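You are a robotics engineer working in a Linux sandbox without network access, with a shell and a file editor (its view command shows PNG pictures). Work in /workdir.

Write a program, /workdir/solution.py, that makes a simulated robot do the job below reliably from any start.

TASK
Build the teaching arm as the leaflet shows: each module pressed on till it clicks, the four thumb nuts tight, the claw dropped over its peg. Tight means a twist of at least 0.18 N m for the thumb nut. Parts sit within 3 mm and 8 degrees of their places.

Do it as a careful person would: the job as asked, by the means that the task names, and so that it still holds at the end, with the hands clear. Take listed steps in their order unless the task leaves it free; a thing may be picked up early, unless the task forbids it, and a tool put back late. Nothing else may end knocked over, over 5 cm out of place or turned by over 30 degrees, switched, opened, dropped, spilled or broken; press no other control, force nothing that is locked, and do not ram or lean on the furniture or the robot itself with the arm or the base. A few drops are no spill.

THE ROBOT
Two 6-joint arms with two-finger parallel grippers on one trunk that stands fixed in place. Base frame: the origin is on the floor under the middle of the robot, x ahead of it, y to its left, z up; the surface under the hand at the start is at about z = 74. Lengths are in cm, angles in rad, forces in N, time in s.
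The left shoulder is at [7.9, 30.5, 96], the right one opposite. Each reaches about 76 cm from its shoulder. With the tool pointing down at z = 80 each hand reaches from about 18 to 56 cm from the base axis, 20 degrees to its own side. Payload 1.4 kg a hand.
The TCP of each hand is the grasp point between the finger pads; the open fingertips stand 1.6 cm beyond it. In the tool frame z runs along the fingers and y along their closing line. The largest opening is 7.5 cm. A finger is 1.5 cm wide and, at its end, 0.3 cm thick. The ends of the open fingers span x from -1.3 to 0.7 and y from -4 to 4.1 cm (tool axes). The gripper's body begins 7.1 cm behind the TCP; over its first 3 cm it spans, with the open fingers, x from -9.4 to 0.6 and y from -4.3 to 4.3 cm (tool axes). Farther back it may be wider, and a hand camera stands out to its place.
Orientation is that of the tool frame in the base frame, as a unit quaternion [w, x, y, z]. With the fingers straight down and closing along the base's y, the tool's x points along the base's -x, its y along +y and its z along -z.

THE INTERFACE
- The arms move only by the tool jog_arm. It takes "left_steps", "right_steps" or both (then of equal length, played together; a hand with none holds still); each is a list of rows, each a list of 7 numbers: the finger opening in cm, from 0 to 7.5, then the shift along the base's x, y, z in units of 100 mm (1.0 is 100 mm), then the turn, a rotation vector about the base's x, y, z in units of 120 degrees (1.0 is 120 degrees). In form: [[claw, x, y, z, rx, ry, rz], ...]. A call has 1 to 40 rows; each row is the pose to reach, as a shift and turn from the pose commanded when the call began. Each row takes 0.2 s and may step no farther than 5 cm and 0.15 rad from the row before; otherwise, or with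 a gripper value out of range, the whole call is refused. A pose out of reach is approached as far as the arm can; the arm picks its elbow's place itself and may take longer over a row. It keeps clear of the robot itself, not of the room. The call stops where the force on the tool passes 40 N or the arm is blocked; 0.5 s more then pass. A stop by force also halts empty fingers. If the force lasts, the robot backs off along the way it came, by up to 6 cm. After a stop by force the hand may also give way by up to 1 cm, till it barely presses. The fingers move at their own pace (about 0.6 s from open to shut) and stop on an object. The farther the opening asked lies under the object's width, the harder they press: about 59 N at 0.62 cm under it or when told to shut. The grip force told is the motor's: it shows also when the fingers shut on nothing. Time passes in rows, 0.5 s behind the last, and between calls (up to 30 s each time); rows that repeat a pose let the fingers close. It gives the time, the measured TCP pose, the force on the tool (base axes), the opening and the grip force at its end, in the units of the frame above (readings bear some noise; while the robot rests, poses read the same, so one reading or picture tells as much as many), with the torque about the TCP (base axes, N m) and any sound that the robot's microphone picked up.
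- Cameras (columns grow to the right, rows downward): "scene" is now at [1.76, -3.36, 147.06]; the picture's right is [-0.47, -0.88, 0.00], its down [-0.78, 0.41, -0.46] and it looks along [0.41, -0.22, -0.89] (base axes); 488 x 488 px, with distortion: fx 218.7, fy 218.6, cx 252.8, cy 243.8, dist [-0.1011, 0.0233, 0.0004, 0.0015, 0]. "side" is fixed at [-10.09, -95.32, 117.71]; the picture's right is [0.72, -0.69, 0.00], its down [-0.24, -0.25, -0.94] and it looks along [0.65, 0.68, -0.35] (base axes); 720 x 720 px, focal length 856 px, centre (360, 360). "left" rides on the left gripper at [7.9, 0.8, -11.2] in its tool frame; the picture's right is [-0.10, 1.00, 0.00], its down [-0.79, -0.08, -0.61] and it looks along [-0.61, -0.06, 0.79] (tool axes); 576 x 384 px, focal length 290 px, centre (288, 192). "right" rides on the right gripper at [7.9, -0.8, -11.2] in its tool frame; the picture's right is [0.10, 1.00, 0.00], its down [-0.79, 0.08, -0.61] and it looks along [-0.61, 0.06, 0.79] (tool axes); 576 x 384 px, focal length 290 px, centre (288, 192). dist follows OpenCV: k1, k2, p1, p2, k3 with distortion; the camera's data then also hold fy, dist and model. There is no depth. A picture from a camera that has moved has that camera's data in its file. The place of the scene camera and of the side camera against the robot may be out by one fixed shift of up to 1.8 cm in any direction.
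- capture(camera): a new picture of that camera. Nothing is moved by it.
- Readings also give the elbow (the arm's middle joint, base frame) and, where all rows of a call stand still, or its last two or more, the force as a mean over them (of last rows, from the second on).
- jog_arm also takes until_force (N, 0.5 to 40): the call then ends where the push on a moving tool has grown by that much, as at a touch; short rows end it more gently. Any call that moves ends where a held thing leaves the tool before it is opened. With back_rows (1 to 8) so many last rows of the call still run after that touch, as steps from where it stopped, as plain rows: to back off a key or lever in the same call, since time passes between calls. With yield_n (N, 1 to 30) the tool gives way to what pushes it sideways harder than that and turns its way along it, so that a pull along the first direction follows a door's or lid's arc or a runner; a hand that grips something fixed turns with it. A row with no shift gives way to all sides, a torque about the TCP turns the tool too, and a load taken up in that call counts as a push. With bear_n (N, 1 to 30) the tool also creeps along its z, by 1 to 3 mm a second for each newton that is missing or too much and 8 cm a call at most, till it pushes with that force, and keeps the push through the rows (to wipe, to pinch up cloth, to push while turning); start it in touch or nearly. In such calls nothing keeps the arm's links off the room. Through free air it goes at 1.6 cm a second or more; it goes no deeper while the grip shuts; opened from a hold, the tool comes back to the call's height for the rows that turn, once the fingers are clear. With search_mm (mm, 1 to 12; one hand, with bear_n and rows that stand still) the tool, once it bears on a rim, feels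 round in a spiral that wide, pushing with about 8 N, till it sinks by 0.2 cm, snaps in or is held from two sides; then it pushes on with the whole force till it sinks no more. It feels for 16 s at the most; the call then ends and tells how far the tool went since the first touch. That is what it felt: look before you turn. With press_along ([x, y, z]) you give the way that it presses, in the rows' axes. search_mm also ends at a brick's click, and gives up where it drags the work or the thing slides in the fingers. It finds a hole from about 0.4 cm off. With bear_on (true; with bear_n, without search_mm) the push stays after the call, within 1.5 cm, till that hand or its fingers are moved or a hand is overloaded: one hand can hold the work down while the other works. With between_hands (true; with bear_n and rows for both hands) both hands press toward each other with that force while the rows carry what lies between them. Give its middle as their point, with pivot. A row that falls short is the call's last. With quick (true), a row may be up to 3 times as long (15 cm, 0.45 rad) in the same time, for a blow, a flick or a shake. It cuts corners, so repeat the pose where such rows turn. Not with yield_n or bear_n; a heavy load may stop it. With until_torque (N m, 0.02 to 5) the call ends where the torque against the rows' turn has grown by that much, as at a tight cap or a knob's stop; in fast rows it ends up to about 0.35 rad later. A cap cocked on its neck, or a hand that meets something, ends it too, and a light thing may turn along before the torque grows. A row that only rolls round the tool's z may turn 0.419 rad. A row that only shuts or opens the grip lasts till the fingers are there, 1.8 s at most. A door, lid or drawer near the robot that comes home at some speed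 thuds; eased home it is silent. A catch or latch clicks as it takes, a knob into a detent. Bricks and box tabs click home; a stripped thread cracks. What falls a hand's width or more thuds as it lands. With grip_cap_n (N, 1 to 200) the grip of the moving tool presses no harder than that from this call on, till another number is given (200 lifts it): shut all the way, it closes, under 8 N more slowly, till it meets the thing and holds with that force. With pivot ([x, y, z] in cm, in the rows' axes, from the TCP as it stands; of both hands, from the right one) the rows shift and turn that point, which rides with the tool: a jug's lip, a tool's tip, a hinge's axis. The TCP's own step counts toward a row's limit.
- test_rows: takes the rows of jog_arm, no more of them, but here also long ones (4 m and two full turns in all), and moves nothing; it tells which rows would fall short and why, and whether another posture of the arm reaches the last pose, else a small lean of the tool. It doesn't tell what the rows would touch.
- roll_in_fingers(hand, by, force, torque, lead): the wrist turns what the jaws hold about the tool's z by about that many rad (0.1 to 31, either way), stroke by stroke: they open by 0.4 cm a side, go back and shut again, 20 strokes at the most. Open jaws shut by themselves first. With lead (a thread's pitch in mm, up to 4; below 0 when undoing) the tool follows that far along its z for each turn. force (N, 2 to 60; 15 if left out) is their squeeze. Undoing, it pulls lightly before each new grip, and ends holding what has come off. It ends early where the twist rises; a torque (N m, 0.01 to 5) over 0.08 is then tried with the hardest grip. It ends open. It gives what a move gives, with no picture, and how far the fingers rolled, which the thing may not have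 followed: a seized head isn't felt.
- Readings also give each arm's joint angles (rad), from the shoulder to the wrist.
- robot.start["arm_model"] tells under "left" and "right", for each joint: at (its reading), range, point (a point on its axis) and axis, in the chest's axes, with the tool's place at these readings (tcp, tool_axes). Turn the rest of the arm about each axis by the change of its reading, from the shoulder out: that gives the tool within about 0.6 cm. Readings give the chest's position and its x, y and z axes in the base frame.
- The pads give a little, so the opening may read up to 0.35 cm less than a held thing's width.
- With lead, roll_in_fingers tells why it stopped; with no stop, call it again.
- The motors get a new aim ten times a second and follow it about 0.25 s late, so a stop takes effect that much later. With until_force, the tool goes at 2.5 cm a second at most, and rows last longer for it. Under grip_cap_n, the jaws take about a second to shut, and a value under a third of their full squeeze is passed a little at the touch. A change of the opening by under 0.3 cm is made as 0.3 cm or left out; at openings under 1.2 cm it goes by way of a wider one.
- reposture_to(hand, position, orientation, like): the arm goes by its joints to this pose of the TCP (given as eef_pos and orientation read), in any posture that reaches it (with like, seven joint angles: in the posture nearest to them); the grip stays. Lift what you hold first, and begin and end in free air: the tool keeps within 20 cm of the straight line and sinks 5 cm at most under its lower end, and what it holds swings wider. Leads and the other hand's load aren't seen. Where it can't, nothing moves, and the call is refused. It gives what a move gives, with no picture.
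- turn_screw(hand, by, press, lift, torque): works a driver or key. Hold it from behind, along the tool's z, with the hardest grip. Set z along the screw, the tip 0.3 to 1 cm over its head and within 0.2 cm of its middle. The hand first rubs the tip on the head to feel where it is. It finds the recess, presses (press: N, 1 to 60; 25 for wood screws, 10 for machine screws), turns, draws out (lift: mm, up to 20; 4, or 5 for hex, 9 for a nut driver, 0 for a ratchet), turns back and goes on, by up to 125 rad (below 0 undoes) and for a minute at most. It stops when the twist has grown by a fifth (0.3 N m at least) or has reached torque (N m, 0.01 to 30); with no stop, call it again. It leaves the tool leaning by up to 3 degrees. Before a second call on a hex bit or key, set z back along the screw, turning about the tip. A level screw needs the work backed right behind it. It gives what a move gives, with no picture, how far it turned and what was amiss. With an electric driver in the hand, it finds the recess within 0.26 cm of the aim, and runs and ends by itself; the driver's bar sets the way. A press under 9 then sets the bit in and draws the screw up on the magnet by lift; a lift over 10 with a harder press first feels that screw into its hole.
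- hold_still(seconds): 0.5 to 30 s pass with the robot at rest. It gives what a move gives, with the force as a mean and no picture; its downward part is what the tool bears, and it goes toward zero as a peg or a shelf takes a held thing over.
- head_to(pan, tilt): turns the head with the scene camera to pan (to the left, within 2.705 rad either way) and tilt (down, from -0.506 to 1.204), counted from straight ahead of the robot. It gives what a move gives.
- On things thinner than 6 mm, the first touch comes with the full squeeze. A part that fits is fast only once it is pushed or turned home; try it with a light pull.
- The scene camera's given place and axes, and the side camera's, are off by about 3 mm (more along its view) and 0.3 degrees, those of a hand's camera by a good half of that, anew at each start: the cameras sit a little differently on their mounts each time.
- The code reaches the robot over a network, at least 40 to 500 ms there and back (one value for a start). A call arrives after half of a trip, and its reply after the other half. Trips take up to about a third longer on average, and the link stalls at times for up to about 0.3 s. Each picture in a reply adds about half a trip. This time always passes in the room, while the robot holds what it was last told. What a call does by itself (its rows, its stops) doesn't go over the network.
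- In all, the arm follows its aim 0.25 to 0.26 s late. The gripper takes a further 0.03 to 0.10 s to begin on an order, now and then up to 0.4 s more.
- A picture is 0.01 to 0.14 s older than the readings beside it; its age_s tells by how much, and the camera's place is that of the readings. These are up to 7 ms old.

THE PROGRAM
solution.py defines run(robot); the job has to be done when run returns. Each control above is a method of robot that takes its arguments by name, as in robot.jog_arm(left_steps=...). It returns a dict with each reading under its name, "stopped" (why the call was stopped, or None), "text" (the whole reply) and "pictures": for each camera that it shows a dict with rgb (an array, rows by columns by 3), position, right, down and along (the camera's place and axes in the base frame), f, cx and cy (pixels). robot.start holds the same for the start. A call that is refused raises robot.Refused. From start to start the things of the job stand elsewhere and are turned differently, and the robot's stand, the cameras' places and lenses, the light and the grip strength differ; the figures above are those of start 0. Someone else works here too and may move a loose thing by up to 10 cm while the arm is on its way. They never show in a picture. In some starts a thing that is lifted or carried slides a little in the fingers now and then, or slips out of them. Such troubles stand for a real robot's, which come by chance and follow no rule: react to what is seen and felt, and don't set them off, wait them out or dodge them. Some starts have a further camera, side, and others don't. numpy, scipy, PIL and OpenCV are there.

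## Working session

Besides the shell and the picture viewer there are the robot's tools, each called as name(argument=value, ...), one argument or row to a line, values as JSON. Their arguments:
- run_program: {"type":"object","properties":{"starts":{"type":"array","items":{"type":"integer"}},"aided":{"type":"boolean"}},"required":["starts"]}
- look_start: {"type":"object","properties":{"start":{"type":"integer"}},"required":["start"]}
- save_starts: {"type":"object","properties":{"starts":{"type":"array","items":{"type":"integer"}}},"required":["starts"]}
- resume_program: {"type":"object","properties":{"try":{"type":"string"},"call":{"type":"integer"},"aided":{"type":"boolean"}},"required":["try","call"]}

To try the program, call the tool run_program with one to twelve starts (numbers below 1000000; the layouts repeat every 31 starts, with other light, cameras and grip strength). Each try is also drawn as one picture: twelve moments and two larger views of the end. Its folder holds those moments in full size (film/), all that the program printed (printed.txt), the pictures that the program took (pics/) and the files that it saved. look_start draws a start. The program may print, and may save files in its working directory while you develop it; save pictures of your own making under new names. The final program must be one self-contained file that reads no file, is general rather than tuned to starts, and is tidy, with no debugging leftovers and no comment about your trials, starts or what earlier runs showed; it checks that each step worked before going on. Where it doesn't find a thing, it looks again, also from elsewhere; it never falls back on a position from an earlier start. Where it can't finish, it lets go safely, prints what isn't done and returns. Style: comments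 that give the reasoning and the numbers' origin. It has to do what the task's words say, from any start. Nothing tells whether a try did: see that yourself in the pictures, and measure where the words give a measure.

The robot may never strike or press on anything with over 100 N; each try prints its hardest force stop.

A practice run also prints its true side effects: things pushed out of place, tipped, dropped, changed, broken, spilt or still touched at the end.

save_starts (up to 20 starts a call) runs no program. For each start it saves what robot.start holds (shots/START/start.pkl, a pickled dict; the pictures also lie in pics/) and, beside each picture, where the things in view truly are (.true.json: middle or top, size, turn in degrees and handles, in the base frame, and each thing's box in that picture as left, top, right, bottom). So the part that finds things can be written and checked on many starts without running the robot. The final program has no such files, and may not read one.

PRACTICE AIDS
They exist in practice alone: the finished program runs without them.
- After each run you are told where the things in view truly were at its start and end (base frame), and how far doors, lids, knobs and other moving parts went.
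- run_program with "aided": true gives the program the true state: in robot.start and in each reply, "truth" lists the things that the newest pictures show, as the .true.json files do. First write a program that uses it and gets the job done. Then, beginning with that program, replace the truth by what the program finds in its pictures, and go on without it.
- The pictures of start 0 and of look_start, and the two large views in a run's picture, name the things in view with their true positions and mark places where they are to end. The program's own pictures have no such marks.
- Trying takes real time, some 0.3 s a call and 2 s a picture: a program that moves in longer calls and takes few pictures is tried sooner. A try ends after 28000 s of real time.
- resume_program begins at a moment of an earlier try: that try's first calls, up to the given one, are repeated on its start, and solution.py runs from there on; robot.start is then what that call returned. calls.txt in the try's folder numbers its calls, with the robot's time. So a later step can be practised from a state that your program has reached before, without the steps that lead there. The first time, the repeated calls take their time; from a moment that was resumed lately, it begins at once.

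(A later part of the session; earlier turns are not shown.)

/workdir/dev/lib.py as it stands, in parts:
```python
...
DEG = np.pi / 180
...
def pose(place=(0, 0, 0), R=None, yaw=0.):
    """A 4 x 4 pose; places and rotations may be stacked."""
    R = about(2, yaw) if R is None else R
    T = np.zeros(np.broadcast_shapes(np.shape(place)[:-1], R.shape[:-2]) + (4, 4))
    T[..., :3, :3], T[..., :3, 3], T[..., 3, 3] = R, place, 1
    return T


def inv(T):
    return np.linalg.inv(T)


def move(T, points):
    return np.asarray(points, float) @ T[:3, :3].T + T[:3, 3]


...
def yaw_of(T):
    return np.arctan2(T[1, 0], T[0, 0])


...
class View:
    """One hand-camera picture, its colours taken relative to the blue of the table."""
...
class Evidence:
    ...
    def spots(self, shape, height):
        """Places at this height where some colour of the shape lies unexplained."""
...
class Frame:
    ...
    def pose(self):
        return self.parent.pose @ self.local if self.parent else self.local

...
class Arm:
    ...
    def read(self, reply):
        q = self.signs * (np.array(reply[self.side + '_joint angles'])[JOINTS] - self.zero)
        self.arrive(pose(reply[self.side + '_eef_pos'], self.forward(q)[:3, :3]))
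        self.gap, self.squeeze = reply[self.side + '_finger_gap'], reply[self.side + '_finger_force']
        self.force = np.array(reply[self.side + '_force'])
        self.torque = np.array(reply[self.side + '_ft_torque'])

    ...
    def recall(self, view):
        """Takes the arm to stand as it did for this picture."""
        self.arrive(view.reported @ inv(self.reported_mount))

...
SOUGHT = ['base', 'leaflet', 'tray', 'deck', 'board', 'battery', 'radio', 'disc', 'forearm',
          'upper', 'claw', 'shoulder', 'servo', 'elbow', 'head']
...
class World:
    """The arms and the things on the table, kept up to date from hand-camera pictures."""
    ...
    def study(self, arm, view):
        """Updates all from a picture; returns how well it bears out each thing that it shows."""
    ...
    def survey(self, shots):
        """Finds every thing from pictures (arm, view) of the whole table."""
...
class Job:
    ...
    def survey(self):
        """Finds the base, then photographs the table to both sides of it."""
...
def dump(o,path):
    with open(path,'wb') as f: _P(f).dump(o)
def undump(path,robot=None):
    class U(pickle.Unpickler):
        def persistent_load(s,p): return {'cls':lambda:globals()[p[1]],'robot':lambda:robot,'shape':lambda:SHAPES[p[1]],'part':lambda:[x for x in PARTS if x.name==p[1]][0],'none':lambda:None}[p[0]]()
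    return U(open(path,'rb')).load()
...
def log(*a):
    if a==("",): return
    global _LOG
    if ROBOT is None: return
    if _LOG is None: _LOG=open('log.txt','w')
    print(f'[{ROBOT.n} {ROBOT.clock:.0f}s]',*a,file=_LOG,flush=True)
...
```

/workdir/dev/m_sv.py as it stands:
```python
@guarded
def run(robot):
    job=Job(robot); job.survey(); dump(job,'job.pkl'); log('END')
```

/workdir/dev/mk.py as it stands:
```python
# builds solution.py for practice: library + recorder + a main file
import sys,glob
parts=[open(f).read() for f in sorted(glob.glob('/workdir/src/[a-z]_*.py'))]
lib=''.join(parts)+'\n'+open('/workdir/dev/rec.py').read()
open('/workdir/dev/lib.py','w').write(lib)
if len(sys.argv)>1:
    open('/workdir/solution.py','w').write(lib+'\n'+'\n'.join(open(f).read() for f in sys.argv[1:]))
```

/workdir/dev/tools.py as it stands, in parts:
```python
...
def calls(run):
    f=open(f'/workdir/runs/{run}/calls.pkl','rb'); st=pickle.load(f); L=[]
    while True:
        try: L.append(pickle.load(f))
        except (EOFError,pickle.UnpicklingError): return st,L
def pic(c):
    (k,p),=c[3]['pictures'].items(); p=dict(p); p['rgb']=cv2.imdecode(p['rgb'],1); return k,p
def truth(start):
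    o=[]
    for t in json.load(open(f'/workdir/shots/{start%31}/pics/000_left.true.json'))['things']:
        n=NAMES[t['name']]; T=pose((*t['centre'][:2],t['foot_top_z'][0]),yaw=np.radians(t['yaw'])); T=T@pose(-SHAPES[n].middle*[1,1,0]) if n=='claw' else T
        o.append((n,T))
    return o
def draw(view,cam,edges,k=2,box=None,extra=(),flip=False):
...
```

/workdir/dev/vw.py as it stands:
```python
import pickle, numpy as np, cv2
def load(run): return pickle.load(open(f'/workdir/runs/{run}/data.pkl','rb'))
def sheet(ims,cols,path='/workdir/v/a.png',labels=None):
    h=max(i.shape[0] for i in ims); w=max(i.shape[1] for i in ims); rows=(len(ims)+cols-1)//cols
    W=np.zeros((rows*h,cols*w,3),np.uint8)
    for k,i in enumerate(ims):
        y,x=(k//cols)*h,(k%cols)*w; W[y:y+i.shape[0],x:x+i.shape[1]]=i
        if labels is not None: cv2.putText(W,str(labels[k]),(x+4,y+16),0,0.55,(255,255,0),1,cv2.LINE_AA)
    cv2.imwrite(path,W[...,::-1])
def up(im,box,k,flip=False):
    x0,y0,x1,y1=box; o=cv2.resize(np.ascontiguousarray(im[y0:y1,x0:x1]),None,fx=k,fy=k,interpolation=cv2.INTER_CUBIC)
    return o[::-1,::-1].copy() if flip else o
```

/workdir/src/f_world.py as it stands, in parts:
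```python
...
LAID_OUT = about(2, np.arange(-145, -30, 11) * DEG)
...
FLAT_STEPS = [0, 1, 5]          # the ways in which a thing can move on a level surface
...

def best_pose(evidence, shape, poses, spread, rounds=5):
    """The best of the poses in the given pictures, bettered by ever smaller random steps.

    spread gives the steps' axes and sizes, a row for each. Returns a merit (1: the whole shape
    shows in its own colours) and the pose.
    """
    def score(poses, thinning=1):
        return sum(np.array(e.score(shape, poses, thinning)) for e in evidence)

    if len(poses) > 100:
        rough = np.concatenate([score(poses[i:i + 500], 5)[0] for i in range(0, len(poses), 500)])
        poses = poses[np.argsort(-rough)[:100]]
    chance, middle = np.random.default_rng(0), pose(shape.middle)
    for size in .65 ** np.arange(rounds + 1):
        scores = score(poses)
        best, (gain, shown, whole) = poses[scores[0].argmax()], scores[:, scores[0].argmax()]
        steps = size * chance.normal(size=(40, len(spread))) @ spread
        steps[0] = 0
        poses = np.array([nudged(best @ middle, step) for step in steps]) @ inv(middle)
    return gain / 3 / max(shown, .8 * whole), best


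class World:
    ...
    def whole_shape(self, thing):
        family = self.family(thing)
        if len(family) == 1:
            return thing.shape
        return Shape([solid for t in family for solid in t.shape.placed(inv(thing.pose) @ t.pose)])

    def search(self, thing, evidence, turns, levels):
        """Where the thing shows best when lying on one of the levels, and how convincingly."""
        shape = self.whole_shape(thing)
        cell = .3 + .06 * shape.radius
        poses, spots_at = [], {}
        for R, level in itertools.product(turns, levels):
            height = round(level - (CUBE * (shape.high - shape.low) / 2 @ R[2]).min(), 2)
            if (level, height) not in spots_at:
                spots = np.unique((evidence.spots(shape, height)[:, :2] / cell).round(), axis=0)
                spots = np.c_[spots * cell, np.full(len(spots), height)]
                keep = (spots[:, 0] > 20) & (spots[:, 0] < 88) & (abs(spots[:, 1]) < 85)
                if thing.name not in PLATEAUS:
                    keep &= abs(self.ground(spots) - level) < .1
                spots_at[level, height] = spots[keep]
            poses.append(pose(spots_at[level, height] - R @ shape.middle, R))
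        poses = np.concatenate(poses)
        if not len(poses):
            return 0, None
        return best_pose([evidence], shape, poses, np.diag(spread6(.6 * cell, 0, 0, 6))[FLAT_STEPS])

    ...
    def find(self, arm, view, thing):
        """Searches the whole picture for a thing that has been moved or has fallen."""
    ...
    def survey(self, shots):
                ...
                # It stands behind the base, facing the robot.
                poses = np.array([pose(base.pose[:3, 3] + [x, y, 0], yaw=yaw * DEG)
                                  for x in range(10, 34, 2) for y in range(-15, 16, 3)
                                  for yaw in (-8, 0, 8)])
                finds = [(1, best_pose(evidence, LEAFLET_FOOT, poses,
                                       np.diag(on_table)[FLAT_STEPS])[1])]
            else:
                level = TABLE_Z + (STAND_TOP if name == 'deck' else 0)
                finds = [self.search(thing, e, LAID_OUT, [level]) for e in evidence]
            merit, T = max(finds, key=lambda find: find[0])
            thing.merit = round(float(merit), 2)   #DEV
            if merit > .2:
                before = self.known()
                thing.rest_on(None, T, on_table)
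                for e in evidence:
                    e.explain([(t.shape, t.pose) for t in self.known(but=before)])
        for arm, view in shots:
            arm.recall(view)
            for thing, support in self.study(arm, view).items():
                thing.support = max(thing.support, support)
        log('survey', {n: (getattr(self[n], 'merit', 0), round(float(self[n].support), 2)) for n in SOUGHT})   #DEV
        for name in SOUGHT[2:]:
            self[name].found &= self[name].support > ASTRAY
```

run_program(
  starts=[0,1,2,3,4,5,6,7,8,9,10],
)

```text
start 0: the program ran to its end; ended at 26 s after 21 calls; force stops 0; side effects: none; picture: runs/017_start0/film.png
truly, at the start (base frame, cm): arm base middle [47.9, -25.8, 77.2], turned -97.0 degrees; battery pack middle [45.4, -44.8, 74.9], turned -82.0 degrees; spacer middle [45.3, 14.5, 76.7], turned -83.0 degrees; spacer middle [45.9, 9.5, 76.7], turned -83.0 degrees; spacer middle [46.6, 4.6, 76.7], turned -83.0 degrees; spacer middle [47.2, -0.4, 76.7], turned -83.0 degrees; deck plate middle [61.6, -2.5, 75.7], turned -96.0 degrees; claw middle [61.9, -56.5, 75.1], turned -112.0 degrees; control board middle [39.5, -56.1, 75.2], turned -87.0 degrees; radio module middle [49.6, -68.2, 75.0], turned -79.0 degrees; base servo middle [36.7, -22.4, 76.6], turned -101.0 degrees; thumb nut middle [39.8, 13.8, 75.4], turned -83.0 degrees; thumb nut middle [40.4, 8.9, 75.4], turned -83.0 degrees; thumb nut middle [41.0, 3.9, 75.4], turned -83.0 degrees; thumb nut middle [41.6, -1.1, 75.4], turned -83.0 degrees; turret disc middle [60.8, -33.8, 75.1], turned -111.0 degrees
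truly, at the end (base frame, cm): arm base middle [47.9, -25.8, 77.2], turned -97.0 degrees; battery pack middle [45.4, -44.8, 74.9], turned -82.0 degrees; spacer middle [45.3, 14.5, 76.7], turned -83.0 degrees; spacer middle [45.9, 9.5, 76.7], turned -83.0 degrees; spacer middle [46.6, 4.6, 76.7], turned -83.0 degrees; spacer middle [47.2, -0.4, 76.7], turned -83.0 degrees; deck plate middle [61.6, -2.5, 75.7], turned -96.0 degrees; claw middle [61.9, -56.5, 75.1], turned -112.0 degrees; control board middle [39.5, -56.1, 75.2], turned -87.0 degrees; radio module middle [49.6, -68.2, 75.0], turned -79.0 degrees; base servo middle [36.7, -22.4, 76.6], turned -101.0 degrees; thumb nut middle [39.8, 13.8, 75.4], turned -83.0 degrees; thumb nut middle [40.4, 8.9, 75.4], turned -83.0 degrees; thumb nut middle [41.0, 3.9, 75.4], turned -83.0 degrees; thumb nut middle [41.6, -1.1, 75.4], turned -83.0 degrees; turret disc middle [60.8, -33.8, 75.1], turned -111.0 degrees

start 1: the program ran to its end; ended at 23 s after 20 calls; force stops 0; side effects: none; picture: runs/017_start1/film.png
truly, at the start (base frame, cm): arm base middle [51.8, -12.6, 77.2], turned -80.0 degrees; battery pack middle [44.2, -31.9, 74.9], turned -84.0 degrees; spacer middle [51.6, 29.0, 76.7], turned -95.0 degrees; spacer middle [51.1, 24.1, 76.7], turned -95.0 degrees; spacer middle [50.6, 19.1, 76.7], turned -95.0 degrees; spacer middle [50.2, 14.1, 76.7], turned -95.0 degrees; deck plate middle [72.3, 11.4, 75.7], turned -119.0 degrees; claw middle [68.5, -45.8, 75.1], turned -79.0 degrees; control board middle [49.6, -32.8, 75.2], turned -87.0 degrees; radio module middle [41.3, -46.8, 75.0], turned -68.0 degrees; base servo middle [60.5, 8.6, 76.6], turned -76.0 degrees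; thumb nut middle [46.0, 29.6, 75.4], turned -95.0 degrees; thumb nut middle [45.5, 24.6, 75.4], turned -95.0 degrees; thumb nut middle [45.1, 19.6, 75.4], turned -95.0 degrees; thumb nut middle [44.6, 14.6, 75.4], turned -95.0 degrees; turret disc middle [60.6, -29.0, 75.1], turned -90.0 degrees
truly, at the end (base frame, cm): arm base middle [51.8, -12.6, 77.2], turned -80.0 degrees; battery pack middle [44.2, -31.9, 74.9], turned -84.0 degrees; spacer middle [51.6, 29.0, 76.7], turned -95.0 degrees; spacer middle [51.1, 24.1, 76.7], turned -95.0 degrees; spacer middle [50.6, 19.1, 76.7], turned -95.0 degrees; spacer middle [50.2, 14.1, 76.7], turned -95.0 degrees; deck plate middle [72.3, 11.4, 75.7], turned -119.0 degrees; claw middle [68.5, -45.8, 75.1], turned -79.0 degrees; control board middle [49.6, -32.8, 75.2], turned -87.0 degrees; radio module middle [41.3, -46.8, 75.0], turned -68.0 degrees; base servo middle [60.5, 8.6, 76.6], turned -76.0 degrees; thumb nut middle [46.0, 29.6, 75.4], turned -95.0 degrees; thumb nut middle [45.5, 24.6, 75.4], turned -95.0 degrees; thumb nut middle [45.1, 19.6, 75.4], turned -95.0 degrees; thumb nut middle [44.6, 14.6, 75.4], turned -95.0 degrees; turret disc middle [60.6, -29.0, 75.1], turned -90.0 degrees

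start 2: the program ran to its end; ended at 37 s after 22 calls; force stops 0; side effects: none; picture: runs/017_start2/film.png
truly, at the start (base frame, cm): arm base middle [55.3, 5.3, 77.2], turned -88.0 degrees; battery pack middle [33.3, -3.4, 74.9], turned -52.0 degrees; spacer middle [51.8, 45.6, 76.7], turned -110.0 degrees; spacer middle [50.0, 40.9, 76.7], turned -110.0 degrees; spacer middle [48.3, 36.2, 76.7], turned -110.0 degrees; spacer middle [46.6, 31.5, 76.7], turned -110.0 degrees; deck plate middle [62.0, 24.9, 75.7], turned -87.0 degrees; claw middle [65.5, -30.7, 75.1], turned -85.0 degrees; control board middle [38.0, -11.6, 75.2], turned -61.0 degrees; radio module middle [42.4, -29.7, 75.0], turned -126.0 degrees; base servo middle [38.9, 12.8, 76.6], turned -90.0 degrees; thumb nut middle [46.5, 47.6, 75.4], turned -110.0 degrees; thumb nut middle [44.8, 42.9, 75.4], turned -110.0 degrees; thumb nut middle [43.1, 38.2, 75.4], turned -110.0 degrees; thumb nut middle [41.3, 33.5, 75.4], turned -110.0 degrees; turret disc middle [42.4, -2.2, 75.1], turned -103.0 degrees
truly, at the end (base frame, cm): arm base middle [55.3, 5.3, 77.2], turned -88.0 degrees; battery pack middle [33.3, -3.4, 74.9], turned -52.0 degrees; spacer middle [51.8, 45.6, 76.7], turned -110.0 degrees; spacer middle [50.0, 40.9, 76.7], turned -110.0 degrees; spacer middle [48.3, 36.2, 76.7], turned -110.0 degrees; spacer middle [46.6, 31.5, 76.7], turned -110.0 degrees; deck plate middle [62.0, 24.9, 75.7], turned -87.0 degrees; claw middle [65.5, -30.7, 75.1], turned -85.0 degrees; control board middle [38.0, -11.6, 75.2], turned -61.0 degrees; radio module middle [42.4, -29.7, 75.0], turned -126.0 degrees; base servo middle [38.9, 12.8, 76.6], turned -90.0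 degrees; thumb nut middle [46.5, 47.6, 75.4], turned -110.0 degrees; thumb nut middle [44.8, 42.9, 75.4], turned -110.0 degrees; thumb nut middle [43.1, 38.2, 75.4], turned -110.0 degrees; thumb nut middle [41.3, 33.5, 75.4], turned -110.0 degrees; turret disc middle [42.4, -2.2, 75.1], turned -103.0 degrees

start 3: the program ran to its end; ended at 26 s after 20 calls; force stops 0; side effects: none; picture: runs/017_start3/film.png
truly, at the start (base frame, cm): arm base middle [51.2, -6.2, 77.2], turned -93.0 degrees; battery pack middle [40.8, -25.5, 74.9], turned -50.0 degrees; spacer middle [50.9, 37.5, 76.7], turned -84.0 degrees; spacer middle [51.4, 32.6, 76.7], turned -84.0 degrees; spacer middle [51.9, 27.6, 76.7], turned -84.0 degrees; spacer middle [52.4, 22.6, 76.7], turned -84.0 degrees; deck plate middle [61.2, 15.5, 75.7], turned -91.0 degrees; claw middle [70.0, -38.2, 75.1], turned -61.0 degrees; control board middle [36.3, -35.5, 75.2], turned -69.0 degrees; radio module middle [42.8, -38.2, 75.0], turned -94.0 degrees; base servo middle [48.3, 10.0, 76.6], turned -111.0 degrees; thumb nut middle [45.3, 37.0, 75.4], turned -84.0 degrees; thumb nut middle [45.8, 32.0, 75.4], turned -84.0 degrees; thumb nut middle [46.3, 27.0, 75.4], turned -84.0 degrees; thumb nut middle [46.8, 22.1, 75.4], turned -84.0 degrees; turret disc middle [54.2, -26.0, 75.1], turned -77.0 degrees
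truly, at the end (base frame, cm): arm base middle [51.2, -6.2, 77.2], turned -93.0 degrees; battery pack middle [40.8, -25.5, 74.9], turned -50.0 degrees; spacer middle [50.9, 37.5, 76.7], turned -84.0 degrees; spacer middle [51.4, 32.6, 76.7], turned -84.0 degrees; spacer middle [51.9, 27.6, 76.7], turned -84.0 degrees; spacer middle [52.4, 22.6, 76.7], turned -84.0 degrees; deck plate middle [61.2, 15.5, 75.7], turned -91.0 degrees; claw middle [70.0, -38.2, 75.1], turned -61.0 degrees; control board middle [36.3, -35.5, 75.2], turned -69.0 degrees; radio module middle [42.8, -38.2, 75.0], turned -94.0 degrees; base servo middle [48.3, 10.0, 76.6], turned -111.0 degrees; thumb nut middle [45.3, 37.0, 75.4], turned -84.0 degrees; thumb nut middle [45.8, 32.0, 75.4], turned -84.0 degrees; thumb nut middle [46.3, 27.0, 75.4], turned -84.0 degrees; thumb nut middle [46.8, 22.1, 75.4], turned -84.0 degrees; turret disc middle [54.2, -26.0, 75.1], turned -77.0 degrees

start 4: the program ran to its end; ended at 34 s after 21 calls; force stops 0; side effects: none; picture: runs/017_start4/film.png
truly, at the start (base frame, cm): arm base middle [54.5, -4.2, 77.2], turned -87.0 degrees; battery pack middle [44.0, -23.5, 74.9], turned -69.0 degrees; spacer middle [43.6, 35.4, 76.7], turned -90.0 degrees; spacer middle [43.5, 30.4, 76.7], turned -90.0 degrees; spacer middle [43.5, 25.4, 76.7], turned -90.0 degrees; spacer middle [43.5, 20.4, 76.7], turned -90.0 degrees; deck plate middle [60.6, 16.5, 75.7], turned -85.0 degrees; claw middle [72.5, -33.8, 75.1], turned -72.0 degrees; control board middle [44.1, -31.9, 75.2], turned -72.0 degrees; radio module middle [41.3, -46.9, 75.0], turned -53.0 degrees; base servo middle [43.4, 10.8, 76.6], turned -95.0 degrees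; thumb nut middle [38.0, 35.4, 75.4], turned -90.0 degrees; thumb nut middle [37.9, 30.4, 75.4], turned -90.0 degrees; thumb nut middle [37.9, 25.4, 75.4], turned -90.0 degrees; thumb nut middle [37.9, 20.4, 75.4], turned -90.0 degrees; turret disc middle [56.0, -20.6, 75.1], turned -70.0 degrees
truly, at the end (base frame, cm): arm base middle [54.5, -4.2, 77.2], turned -87.0 degrees; battery pack middle [44.0, -23.5, 74.9], turned -69.0 degrees; spacer middle [43.6, 35.4, 76.7], turned -90.0 degrees; spacer middle [43.5, 30.4, 76.7], turned -90.0 degrees; spacer middle [43.5, 25.4, 76.7], turned -90.0 degrees; spacer middle [43.5, 20.4, 76.7], turned -90.0 degrees; deck plate middle [60.6, 16.5, 75.7], turned -85.0 degrees; claw middle [72.5, -33.8, 75.1], turned -72.0 degrees; control board middle [44.1, -31.9, 75.2], turned -72.0 degrees; radio module middle [41.3, -46.9, 75.0], turned -53.0 degrees; base servo middle [43.4, 10.8, 76.6], turned -95.0 degrees; thumb nut middle [38.0, 35.4, 75.4], turned -90.0 degrees; thumb nut middle [37.9, 30.4, 75.4], turned -90.0 degrees; thumb nut middle [37.9, 25.4, 75.4], turned -90.0 degrees; thumb nut middle [37.9, 20.4, 75.4], turned -90.0 degrees; turret disc middle [56.0, -20.6, 75.1], turned -70.0 degrees

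start 5: the program ran to its end; ended at 61 s after 34 calls; force stops 0; side effects: none; picture: runs/017_start5/film.png
truly, at the start (base frame, cm): arm base middle [54.3, -6.5, 77.2], turned -89.0 degrees; battery pack middle [37.7, -21.3, 74.9], turned -112.0 degrees; spacer middle [50.7, 35.0, 76.7], turned -116.0 degrees; spacer middle [48.6, 30.5, 76.7], turned -116.0 degrees; spacer middle [46.4, 25.9, 76.7], turned -116.0 degrees; spacer middle [44.2, 21.4, 76.7], turned -116.0 degrees; deck plate middle [61.1, 13.4, 75.7], turned -93.0 degrees; claw middle [60.6, -37.6, 75.1], turned -90.0 degrees; control board middle [44.3, -25.8, 75.2], turned -77.0 degrees; radio module middle [34.0, -39.0, 75.0], turned -122.0 degrees; base servo middle [39.7, 12.0, 76.6], turned -47.0 degrees; thumb nut middle [45.7, 37.4, 75.4], turned -116.0 degrees; thumb nut middle [43.5, 32.9, 75.4], turned -116.0 degrees; thumb nut middle [41.3, 28.4, 75.4], turned -116.0 degrees; thumb nut middle [39.2, 23.9, 75.4], turned -116.0 degrees; turret disc middle [54.7, -25.3, 75.1], turned -95.0 degrees
truly, at the end (base frame, cm): arm base middle [54.3, -6.5, 77.2], turned -89.0 degrees; battery pack middle [37.7, -21.3, 74.9], turned -112.0 degrees; spacer middle [50.7, 35.0, 76.7], turned -116.0 degrees; spacer middle [48.6, 30.5, 76.7], turned -116.0 degrees; spacer middle [46.4, 25.9, 76.7], turned -116.0 degrees; spacer middle [44.2, 21.4, 76.7], turned -116.0 degrees; deck plate middle [61.1, 13.4, 75.7], turned -93.0 degrees; claw middle [60.6, -37.6, 75.1], turned -90.0 degrees; control board middle [44.3, -25.8, 75.2], turned -77.0 degrees; radio module middle [34.0, -39.0, 75.0], turned -122.0 degrees; base servo middle [39.7, 12.0, 76.6], turned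 -47.0 degrees; thumb nut middle [45.7, 37.4, 75.4], turned -116.0 degrees; thumb nut middle [43.5, 32.9, 75.4], turned -116.0 degrees; thumb nut middle [41.3, 28.4, 75.4], turned -116.0 degrees; thumb nut middle [39.2, 23.9, 75.4], turned -116.0 degrees; turret disc middle [54.7, -25.3, 75.1], turned -95.0 degrees

start 6: the program ran to its end; ended at 24 s after 21 calls; force stops 0; side effects: none; picture: runs/017_start6/film.png
truly, at the start (base frame, cm): arm base middle [52.9, -0.3, 77.2], turned -100.0 degrees; battery pack middle [48.8, -18.6, 74.9], turned -88.0 degrees; spacer middle [48.5, 41.6, 76.7], turned -79.0 degrees; spacer middle [49.5, 36.7, 76.7], turned -79.0 degrees; spacer middle [50.5, 31.8, 76.7], turned -79.0 degrees; spacer middle [51.4, 26.9, 76.7], turned -79.0 degrees; deck plate middle [68.4, 21.9, 75.7], turned -62.0 degrees; claw middle [64.9, -38.3, 75.1], turned -82.0 degrees; control board middle [46.5, -31.7, 75.2], turned -77.0 degrees; radio module middle [53.3, -34.4, 75.0], turned -121.0 degrees; base servo middle [42.1, 16.7, 76.6], turned -82.0 degrees; thumb nut middle [43.0, 40.5, 75.4], turned -79.0 degrees; thumb nut middle [44.0, 35.6, 75.4], turned -79.0 degrees; thumb nut middle [45.0, 30.7, 75.4], turned -79.0 degrees; thumb nut middle [45.9, 25.8, 75.4], turned -79.0 degrees; turret disc middle [56.0, -19.4, 75.1], turned -92.0 degrees
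truly, at the end (base frame, cm): arm base middle [52.9, -0.3, 77.2], turned -100.0 degrees; battery pack middle [48.8, -18.6, 74.9], turned -88.0 degrees; spacer middle [48.5, 41.6, 76.7], turned -79.0 degrees; spacer middle [49.5, 36.7, 76.7], turned -79.0 degrees; spacer middle [50.5, 31.8, 76.7], turned -79.0 degrees; spacer middle [51.4, 26.9, 76.7], turned -79.0 degrees; deck plate middle [68.4, 21.9, 75.7], turned -62.0 degrees; claw middle [64.9, -38.3, 75.1], turned -82.0 degrees; control board middle [46.5, -31.7, 75.2], turned -77.0 degrees; radio module middle [53.3, -34.4, 75.0], turned -121.0 degrees; base servo middle [42.1, 16.7, 76.6], turned -82.0 degrees; thumb nut middle [43.0, 40.5, 75.4], turned -79.0 degrees; thumb nut middle [44.0, 35.6, 75.4], turned -79.0 degrees; thumb nut middle [45.0, 30.7, 75.4], turned -79.0 degrees; thumb nut middle [45.9, 25.8, 75.4], turned -79.0 degrees; turret disc middle [56.0, -19.4, 75.1], turned -92.0 degrees

start 7: the program ran to its end; ended at 22 s after 20 calls; force stops 0; side effects: none; picture: runs/017_start7/film.png
truly, at the start (base frame, cm): arm base middle [48.5, -6.5, 77.2], turned -98.0 degrees; battery pack middle [41.5, -25.1, 74.9], turned -75.0 degrees; spacer middle [51.4, 33.4, 76.7], turned -90.0 degrees; spacer middle [51.3, 28.4, 76.7], turned -90.0 degrees; spacer middle [51.3, 23.4, 76.7], turned -90.0 degrees; spacer middle [51.3, 18.4, 76.7], turned -90.0 degrees; deck plate middle [60.7, 15.4, 75.7], turned -91.0 degrees; claw middle [74.5, -35.5, 75.1], turned -101.0 degrees; control board middle [46.4, -33.5, 75.2], turned -89.0 degrees; radio module middle [52.3, -40.0, 75.0], turned -103.0 degrees; base servo middle [47.9, 10.5, 76.6], turned -101.0 degrees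; thumb nut middle [45.8, 33.5, 75.4], turned -90.0 degrees; thumb nut middle [45.7, 28.5, 75.4], turned -90.0 degrees; thumb nut middle [45.7, 23.5, 75.4], turned -90.0 degrees; thumb nut middle [45.7, 18.5, 75.4], turned -90.0 degrees; turret disc middle [55.5, -23.5, 75.1], turned -74.0 degrees
truly, at the end (base frame, cm): arm base middle [48.5, -6.5, 77.2], turned -98.0 degrees; battery pack middle [41.5, -25.1, 74.9], turned -75.0 degrees; spacer middle [51.4, 33.4, 76.7], turned -90.0 degrees; spacer middle [51.3, 28.4, 76.7], turned -90.0 degrees; spacer middle [51.3, 23.4, 76.7], turned -90.0 degrees; spacer middle [51.3, 18.4, 76.7], turned -90.0 degrees; deck plate middle [60.7, 15.4, 75.7], turned -91.0 degrees; claw middle [74.5, -35.5, 75.1], turned -101.0 degrees; control board middle [46.4, -33.5, 75.2], turned -89.0 degrees; radio module middle [52.3, -40.0, 75.0], turned -103.0 degrees; base servo middle [47.9, 10.5, 76.6], turned -101.0 degrees; thumb nut middle [45.8, 33.5, 75.4], turned -90.0 degrees; thumb nut middle [45.7, 28.5, 75.4], turned -90.0 degrees; thumb nut middle [45.7, 23.5, 75.4], turned -90.0 degrees; thumb nut middle [45.7, 18.5, 75.4], turned -90.0 degrees; turret disc middle [55.5, -23.5, 75.1], turned -74.0 degrees

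start 8: the program ran to its end; ended at 36 s after 22 calls; force stops 0; side effects: none; picture: runs/017_start8/film.png
truly, at the start (base frame, cm): arm base middle [48.7, 6.1, 77.2], turned -92.0 degrees; battery pack middle [46.8, -17.0, 74.9], turned -84.0 degrees; spacer middle [45.2, 45.5, 76.7], turned -69.0 degrees; spacer middle [46.9, 40.8, 76.7], turned -69.0 degrees; spacer middle [48.7, 36.1, 76.7], turned -69.0 degrees; spacer middle [50.5, 31.4, 76.7], turned -69.0 degrees; deck plate middle [62.9, 25.1, 75.7], turned -93.0 degrees; claw middle [68.0, -28.6, 75.1], turned -53.0 degrees; control board middle [33.7, -24.5, 75.2], turned -74.0 degrees; radio module middle [44.8, -25.5, 75.0], turned -101.0 degrees; base servo middle [36.4, 13.4, 76.6], turned -75.0 degrees; thumb nut middle [39.9, 43.5, 75.4], turned -69.0 degrees; thumb nut middle [41.7, 38.8, 75.4], turned -69.0 degrees; thumb nut middle [43.5, 34.1, 75.4], turned -69.0 degrees; thumb nut middle [45.2, 29.5, 75.4], turned -69.0 degrees; turret disc middle [54.6, -16.4, 75.1], turned -106.0 degrees
truly, at the end (base frame, cm): arm base middle [48.7, 6.1, 77.2], turned -92.0 degrees; battery pack middle [46.8, -17.0, 74.9], turned -84.0 degrees; spacer middle [45.2, 45.5, 76.7], turned -69.0 degrees; spacer middle [46.9, 40.8, 76.7], turned -69.0 degrees; spacer middle [48.7, 36.1, 76.7], turned -69.0 degrees; spacer middle [50.5, 31.4, 76.7], turned -69.0 degrees; deck plate middle [62.9, 25.1, 75.7], turned -93.0 degrees; claw middle [68.0, -28.6, 75.1], turned -53.0 degrees; control board middle [33.7, -24.5, 75.2], turned -74.0 degrees; radio module middle [44.8, -25.5, 75.0], turned -101.0 degrees; base servo middle [36.4, 13.4, 76.6], turned -75.0 degrees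; thumb nut middle [39.9, 43.5, 75.4], turned -69.0 degrees; thumb nut middle [41.7, 38.8, 75.4], turned -69.0 degrees; thumb nut middle [43.5, 34.1, 75.4], turned -69.0 degrees; thumb nut middle [45.2, 29.5, 75.4], turned -69.0 degrees; turret disc middle [54.6, -16.4, 75.1], turned -106.0 degrees

start 9: the program ran to its end; ended at 22 s after 20 calls; force stops 0; side effects: none; picture: runs/017_start9/film.png
truly, at the start (base frame, cm): arm base middle [51.3, -7.3, 77.2], turned -108.0 degrees; battery pack middle [43.9, -25.6, 74.9], turned -84.0 degrees; spacer middle [47.7, 33.8, 76.7], turned -78.0 degrees; spacer middle [48.8, 28.9, 76.7], turned -78.0 degrees; spacer middle [49.9, 24.0, 76.7], turned -78.0 degrees; spacer middle [51.0, 19.1, 76.7], turned -78.0 degrees; deck plate middle [62.0, 16.2, 75.7], turned -88.0 degrees; claw middle [69.3, -39.8, 75.1], turned -75.0 degrees; control board middle [46.6, -35.9, 75.2], turned -75.0 degrees; radio module middle [45.4, -42.2, 75.0], turned -60.0 degrees; base servo middle [43.2, 11.1, 76.6], turned -64.0 degrees; thumb nut middle [42.3, 32.6, 75.4], turned -78.0 degrees; thumb nut middle [43.3, 27.7, 75.4], turned -78.0 degrees; thumb nut middle [44.4, 22.8, 75.4], turned -78.0 degrees; thumb nut middle [45.5, 17.9, 75.4], turned -78.0 degrees; turret disc middle [55.1, -25.0, 75.1], turned -101.0 degrees
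truly, at the end (base frame, cm): arm base middle [51.3, -7.3, 77.2], turned -108.0 degrees; battery pack middle [43.9, -25.6, 74.9], turned -84.0 degrees; spacer middle [47.7, 33.8, 76.7], turned -78.0 degrees; spacer middle [48.8, 28.9, 76.7], turned -78.0 degrees; spacer middle [49.9, 24.0, 76.7], turned -78.0 degrees; spacer middle [51.0, 19.1, 76.7], turned -78.0 degrees; deck plate middle [62.0, 16.2, 75.7], turned -88.0 degrees; claw middle [69.3, -39.8, 75.1], turned -75.0 degrees; control board middle [46.6, -35.9, 75.2], turned -75.0 degrees; radio module middle [45.4, -42.2, 75.0], turned -60.0 degrees; base servo middle [43.2, 11.1, 76.6], turned -64.0 degrees; thumb nut middle [42.3, 32.6, 75.4], turned -78.0 degrees; thumb nut middle [43.3, 27.7, 75.4], turned -78.0 degrees; thumb nut middle [44.4, 22.8, 75.4], turned -78.0 degrees; thumb nut middle [45.5, 17.9, 75.4], turned -78.0 degrees; turret disc middle [55.1, -25.0, 75.1], turned -101.0 degrees

start 10: the program ran to its end; ended at 30 s after 21 calls; force stops 0; side effects: none; picture: runs/017_start10/film.png
truly, at the start (base frame, cm): arm base middle [50.5, -4.2, 77.2], turned -89.0 degrees; battery pack middle [42.6, -25.1, 74.9], turned -45.0 degrees; spacer middle [47.2, 36.4, 76.7], turned -84.0 degrees; spacer middle [47.8, 31.5, 76.7], turned -84.0 degrees; spacer middle [48.3, 26.5, 76.7], turned -84.0 degrees; spacer middle [48.9, 21.5, 76.7], turned -84.0 degrees; deck plate middle [59.1, 15.5, 75.7], turned -88.0 degrees; claw middle [62.7, -33.1, 75.1], turned -70.0 degrees; control board middle [47.4, -34.6, 75.2], turned -94.0 degrees; radio module middle [51.1, -42.0, 75.0], turned -60.0 degrees; base servo middle [41.5, 10.9, 76.6], turned -85.0 degrees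; thumb nut middle [41.6, 35.8, 75.4], turned -84.0 degrees; thumb nut middle [42.2, 30.8, 75.4], turned -84.0 degrees; thumb nut middle [42.7, 25.9, 75.4], turned -84.0 degrees; thumb nut middle [43.3, 20.9, 75.4], turned -84.0 degrees; turret disc middle [51.6, -22.2, 75.1], turned -124.0 degrees
truly, at the end (base frame, cm): arm base middle [50.5, -4.2, 77.2], turned -89.0 degrees; battery pack middle [42.6, -25.1, 74.9], turned -45.0 degrees; spacer middle [47.2, 36.4, 76.7], turned -84.0 degrees; spacer middle [47.8, 31.5, 76.7], turned -84.0 degrees; spacer middle [48.3, 26.5, 76.7], turned -84.0 degrees; spacer middle [48.9, 21.5, 76.7], turned -84.0 degrees; deck plate middle [59.1, 15.5, 75.7], turned -88.0 degrees; claw middle [62.7, -33.1, 75.1], turned -70.0 degrees; control board middle [47.4, -34.6, 75.2], turned -94.0 degrees; radio module middle [51.1, -42.0, 75.0], turned -60.0 degrees; base servo middle [41.5, 10.9, 76.6], turned -85.0 degrees; thumb nut middle [41.6, 35.8, 75.4], turned -84.0 degrees; thumb nut middle [42.2, 30.8, 75.4], turned -84.0 degrees; thumb nut middle [42.7, 25.9, 75.4], turned -84.0 degrees; thumb nut middle [43.3, 20.9, 75.4], turned -84.0 degrees; turret disc middle [51.6, -22.2, 75.1], turned -124.0 degrees
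```

```bash
cd /workdir/dev; cat > t_far.py <<'E'
from tools import *
for d in sorted(glob.glob('/workdir/runs/01[789]_start*'),key=lambda d:int(d.split('start')[1])):
    if not os.path.exists(d+'/job.pkl'): print(d,'none'); continue
    W=undump(d+'/job.pkl').world; o=[]
    for n in SOUGHT[3:]:
        t=W[n]; r=min(np.linalg.norm((t.pose[:3,3]-a.foot)[:2]) for a in W.arms)
        if r>63 or not t.known: o.append(f'{n}{"" if t.known else "?"} {r:.0f}/{yaw_of(t.pose)/DEG:.0f}')
    print(d.split('start')[1],'; '.join(o), '|', [l.split('] ')[1][:60] for l in open(d+'/log.txt') if 'SEEK' in l or 'Trace' in l])
E
python t_far.py; grep -v '] look' ../runs/017_start5/log.txt | cut -c1-420
```

```text
0 head 85/-65 | []
1 deck 70/-120; claw 63/-80; head 63/-57 | []
2 elbow 65/-111 | []
3  | []
4 claw 66/-72 | []
5 head 68/84 | ['SEEK head [83.11 -4.55 74.01]\n']
6 deck 64/-63; elbow 64/-101 | []
7 claw 69/-102; head 64/-130 | []
8 head 63/-77 | []
9 forearm 64/-123; elbow 68/-92; head 70/-64 | []
10  | []
[21 26s] base merits right [0.9  0.91 0.21 0.74 0.82]
[21 26s] base merits left [0.69 0.75 0.07 0.54 0.69]
[21 26s] survey {'base': (0, 0.82), 'leaflet': (1.0, 0.0), 'tray': (0.7, 0.87), 'deck': (0.98, 0.8), 'board': (0.35, 0.75), 'battery': (0.98, 0.8), 'radio': (0.52, 0.78), 'disc': (0.87, 0.81), 'forearm': (0.6, 0.77), 'upper': (0.37, 0.71), 'claw': (0.81, 0.82), 'shoulder': (0.58, 0.82), 'servo': (0.53, 0.81), 'elbow': (0.75, 0.84), 'head': (0.88, 0.22)}
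[21 26s] SEEK head [83.11 -4.55 74.01]
[24 38s]    guess head 0.0 [83.39 -4.58 74.01] -65
[24 38s]    find head 0.02 (array([64.6, 35. , 74. ]), 0)
[26 42s]    guess head 0.0 [83.34 -4.53 74.01] -65
[26 42s]    find head 0.79 (array([ 87.2, -29.9,  74. ]), 0)
[26 42s]    guess head 0.38 [ 87.15 -29.94  74.01] -72
[26 42s]    find head 0.78 (array([ 87.5, -29.6,  76.4]), 180)
[26 42s]    guess head 0.0 [ 87.3  -29.31  76.35] -68
[28 46s]    guess head 0.0 [83.39 -4.59 74.01] -65
[28 46s]    find head 0.06 (array([65.1, 32.3, 76.4]), 180)
[31 54s]    guess head 0.34 [82.12 -1.45 74.  ] -74
[31 54s]    find head 0.77 (array([81.8, -0.6, 74. ]), 0)
[31 54s]    guess head 0.29 [81.85 -0.64 74.01] 12
[31 54s]    find head 0.7 (array([81.7,  1.6, 76.4]), 180)
[31 54s]    guess head 0.36 [81.72  1.59 76.35] 24
[34 61s]    guess head 0.0 [83.42 -4.64 74.01] -65
[34 61s]    find head 0.49 (array([ 73.1, -38.5,  74. ]), 0)
[34 61s]    guess head 0.77 [ 73.88 -38.67  74.01] 84
[34 61s] END
[34 61s] real 71 cpu 12
```

```bash
cd /workdir/dev; cat > t_sv.py <<'E'
from tools import *
class NS:
    def __init__(s,d): s.__dict__.update(d)
def load(run):
    st,L=calls(run); W=World(NS(dict(start=st))); A={a.side:a for a in W.arms}; shots=[]
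    for c in L:
        if c[1]=='capture' and len(shots)<10:
            h,p=pic(c); v=View(p,A[h].table_tint); shots.append((A[h],v))
    W.survey(shots)
    for a in W.arms: a.robot=None
    return W,shots
if __name__=='__main__':
  ims=[]
  for a in sys.argv[1:]:
    run,ks=a.split(':'); W,shots=load(run)
    for a,v in [shots[int(i)] for i in ks.split(',')]:
        a.recall(v); W.study(a,v); ims.append(draw(v,a.camera.pose,W.edges,1,(0,0,576,300),[(t.shape,t.pose) for t in (W['leaflet'],W['head'])]))
  sheet(ims,2)
E
python t_sv.py 017_start0:1,2,6,7 017_start9:2,7
```

```text
(no output)
```

View /workdir/v/a.png

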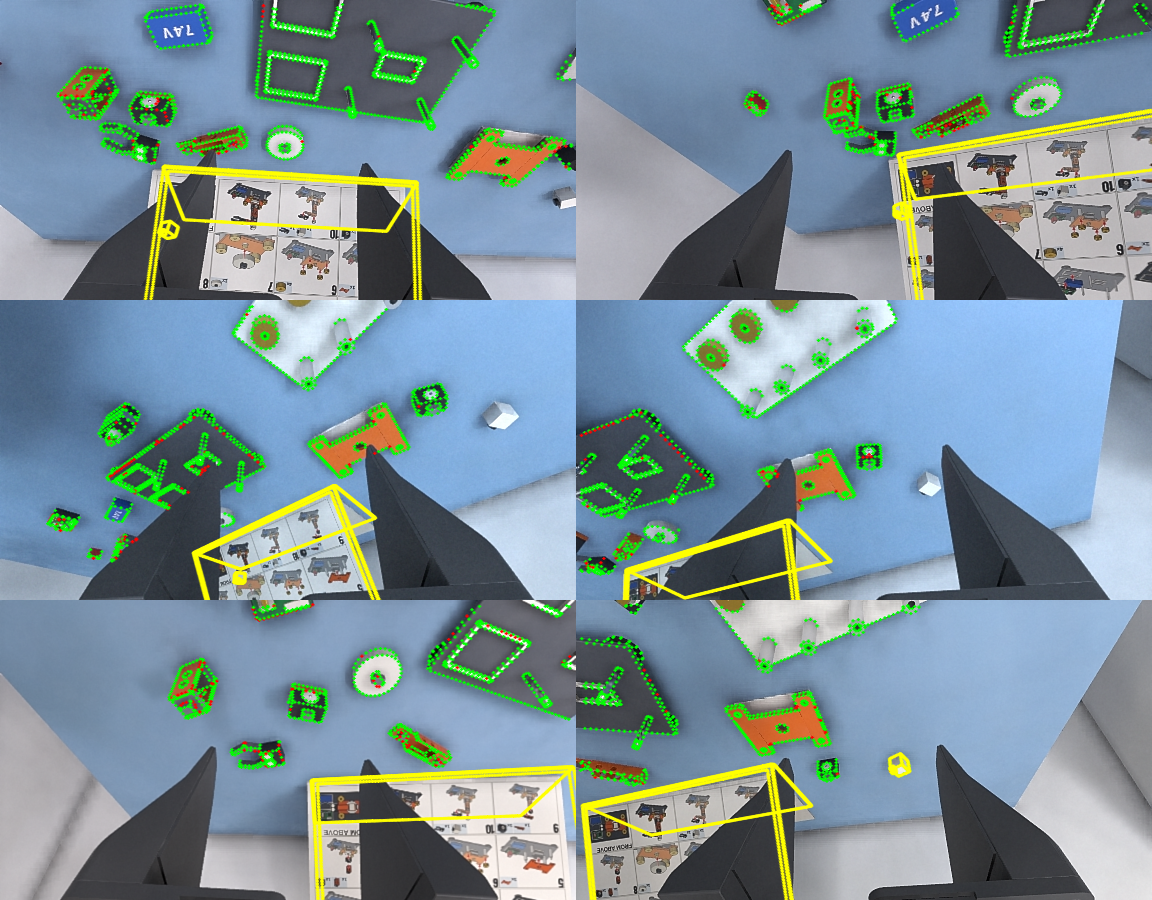

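```bash
cd /workdir/src; python - <<'E'
s=open('f_world.py').read()
s=s.replace("""                keep = (spots[:, 0] > 20) & (spots[:, 0] < 88) & (abs(spots[:, 1]) < 85)
""","""                keep = self.may_lie_at(spots)
""")
s=s.replace("""    def search(self, thing, evidence, turns, levels):""","""    def may_lie_at(self, spots):
        \"\"\"Whether spots are within an arm's 76 cm, and not at the leaflet with its white margin.\"\"\"
        reach = np.min([np.linalg.norm((spots - arm.foot)[:, :2], axis=1) for arm in self.arms], 0)
        free = (reach < 77) & (spots[:, 0] > 20)
        if self['leaflet'].known:
            x, y, _ = move(inv(self['leaflet'].pose), spots).T
            free &= (x < 0) | (abs(y) > 23)
        return free

    def search(self, thing, evidence, turns, levels):""")
s=s.replace("""                finds = [self.search(thing, e, LAID_OUT, [level]) for e in evidence]
            merit, T = max(finds, key=lambda find: find[0])
""","""                finds = [self.search(thing, e, LAID_OUT, [level]) for e in evidence]
                # A look-alike seldom shows at the same spot from elsewhere.
                finds = [best_pose(evidence, self.whole_shape(thing), T[None],
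                                   np.diag(on_table)[FLAT_STEPS] / 2, rounds=2, views=2)
                         for merit, T in finds if merit > .2]
            merit, T = max(finds, key=lambda find: find[0], default=(0, None))
""")
s=s.replace("def best_pose(evidence, shape, poses, spread, rounds=5):","def best_pose(evidence, shape, poses, spread, rounds=5, views=1):")
s=s.replace("""    spread gives the steps' axes and sizes, a row for each. Returns a merit (1: the whole shape
    shows in its own colours) and the pose.""","""    spread gives the steps' axes and sizes, a row for each. Returns a merit (1: the whole shape
    shows in its own colours, in that many views at least) and the pose.""")
s=s.replace("return gain / 3 / max(shown, .8 * whole), best","return gain / 3 / max(shown, .8 * views * whole / len(evidence)), best")
s=s.replace("""            if merit > .2:
                before""","""            if merit > .1:
                before""")
open('f_world.py','w').write(s)
E
cd ../dev; python mk.py m_sv.py; cat > t_w.py <<'E'
from t_sv import *
for run in sys.argv[1:]:
    t0=time.time(); W,_=load(run); s=int(run.split('start')[1])%31; dump(W,f'/workdir/dev/W{s}.pkl')
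    err=max(np.linalg.norm(W[n].pose[:2,3]-T[:2,3]) for n,T in truth(s) if n in SOUGHT)
    R={n:min(np.linalg.norm((W[n].pose[:3,3]-a.foot)[:2]) for a in W.arms) for n in SOUGHT[3:]}
    print(s,f'{time.time()-t0:.0f}s err {err:.1f} low',[f'{n}:{W[n].merit}/{W[n].support:.2f}' for n in SOUGHT[2:] if W[n].merit<.3 or W[n].support<.65],'far',[f'{n} {r:.1f}/{yaw_of(W[n].pose)/DEG:.0f}' for n,r in R.items() if r>63],flush=True)
E
(python t_w.py 017_start{0,1,2,3,4} > /tmp/o1 2>&1 &); python t_w.py 017_start{5,6,7,8,9,10}; cat /tmp/o1
```

```text
5 10s err 1.4 low ['board:0.23/0.75'] far []
6 8s err 1.6 low ['board:0.27/0.78'] far ['deck 63.9/-63', 'elbow 63.9/-105']
7 10s err 0.3 low [] far ['claw 68.8/-102', 'head 64.3/-128']
8 8s err 0.4 low [] far ['head 63.1/-76']
9 10s err 1.9 low [] far ['forearm 64.0/-123', 'elbow 68.4/-89', 'head 69.5/-64']
10 10s err 1.2 low ['board:0.26/0.79', 'upper:0.27/0.78'] far []
0 11s err 2.2 low ['board:0.19/0.82'] far ['head 65.5/-55']
1 8s err 1.4 low ['board:0.26/0.76', 'radio:0.24/0.77'] far ['deck 69.7/-120', 'claw 63.2/-80', 'head 63.3/-58']
2 10s err 1.6 low ['upper:0.28/0.82'] far ['elbow 64.6/-112']
3 9s err 0.7 low [] far []
4 7s err 0.7 low ['board:0.28/0.74', 'upper:0.28/0.75'] far ['claw 66.4/-72']
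```

```bash
cd /workdir/src; sed -i 's/            if merit > .1:$/            if merit > 0:/' f_world.py; grep -n "merit > " f_world.py; cd ../dev; python mk.py m_sv.py
```

```text
275:            if merit > .15:
303:                         for merit, T in finds if merit > .2]
306:            if merit > 0:
```

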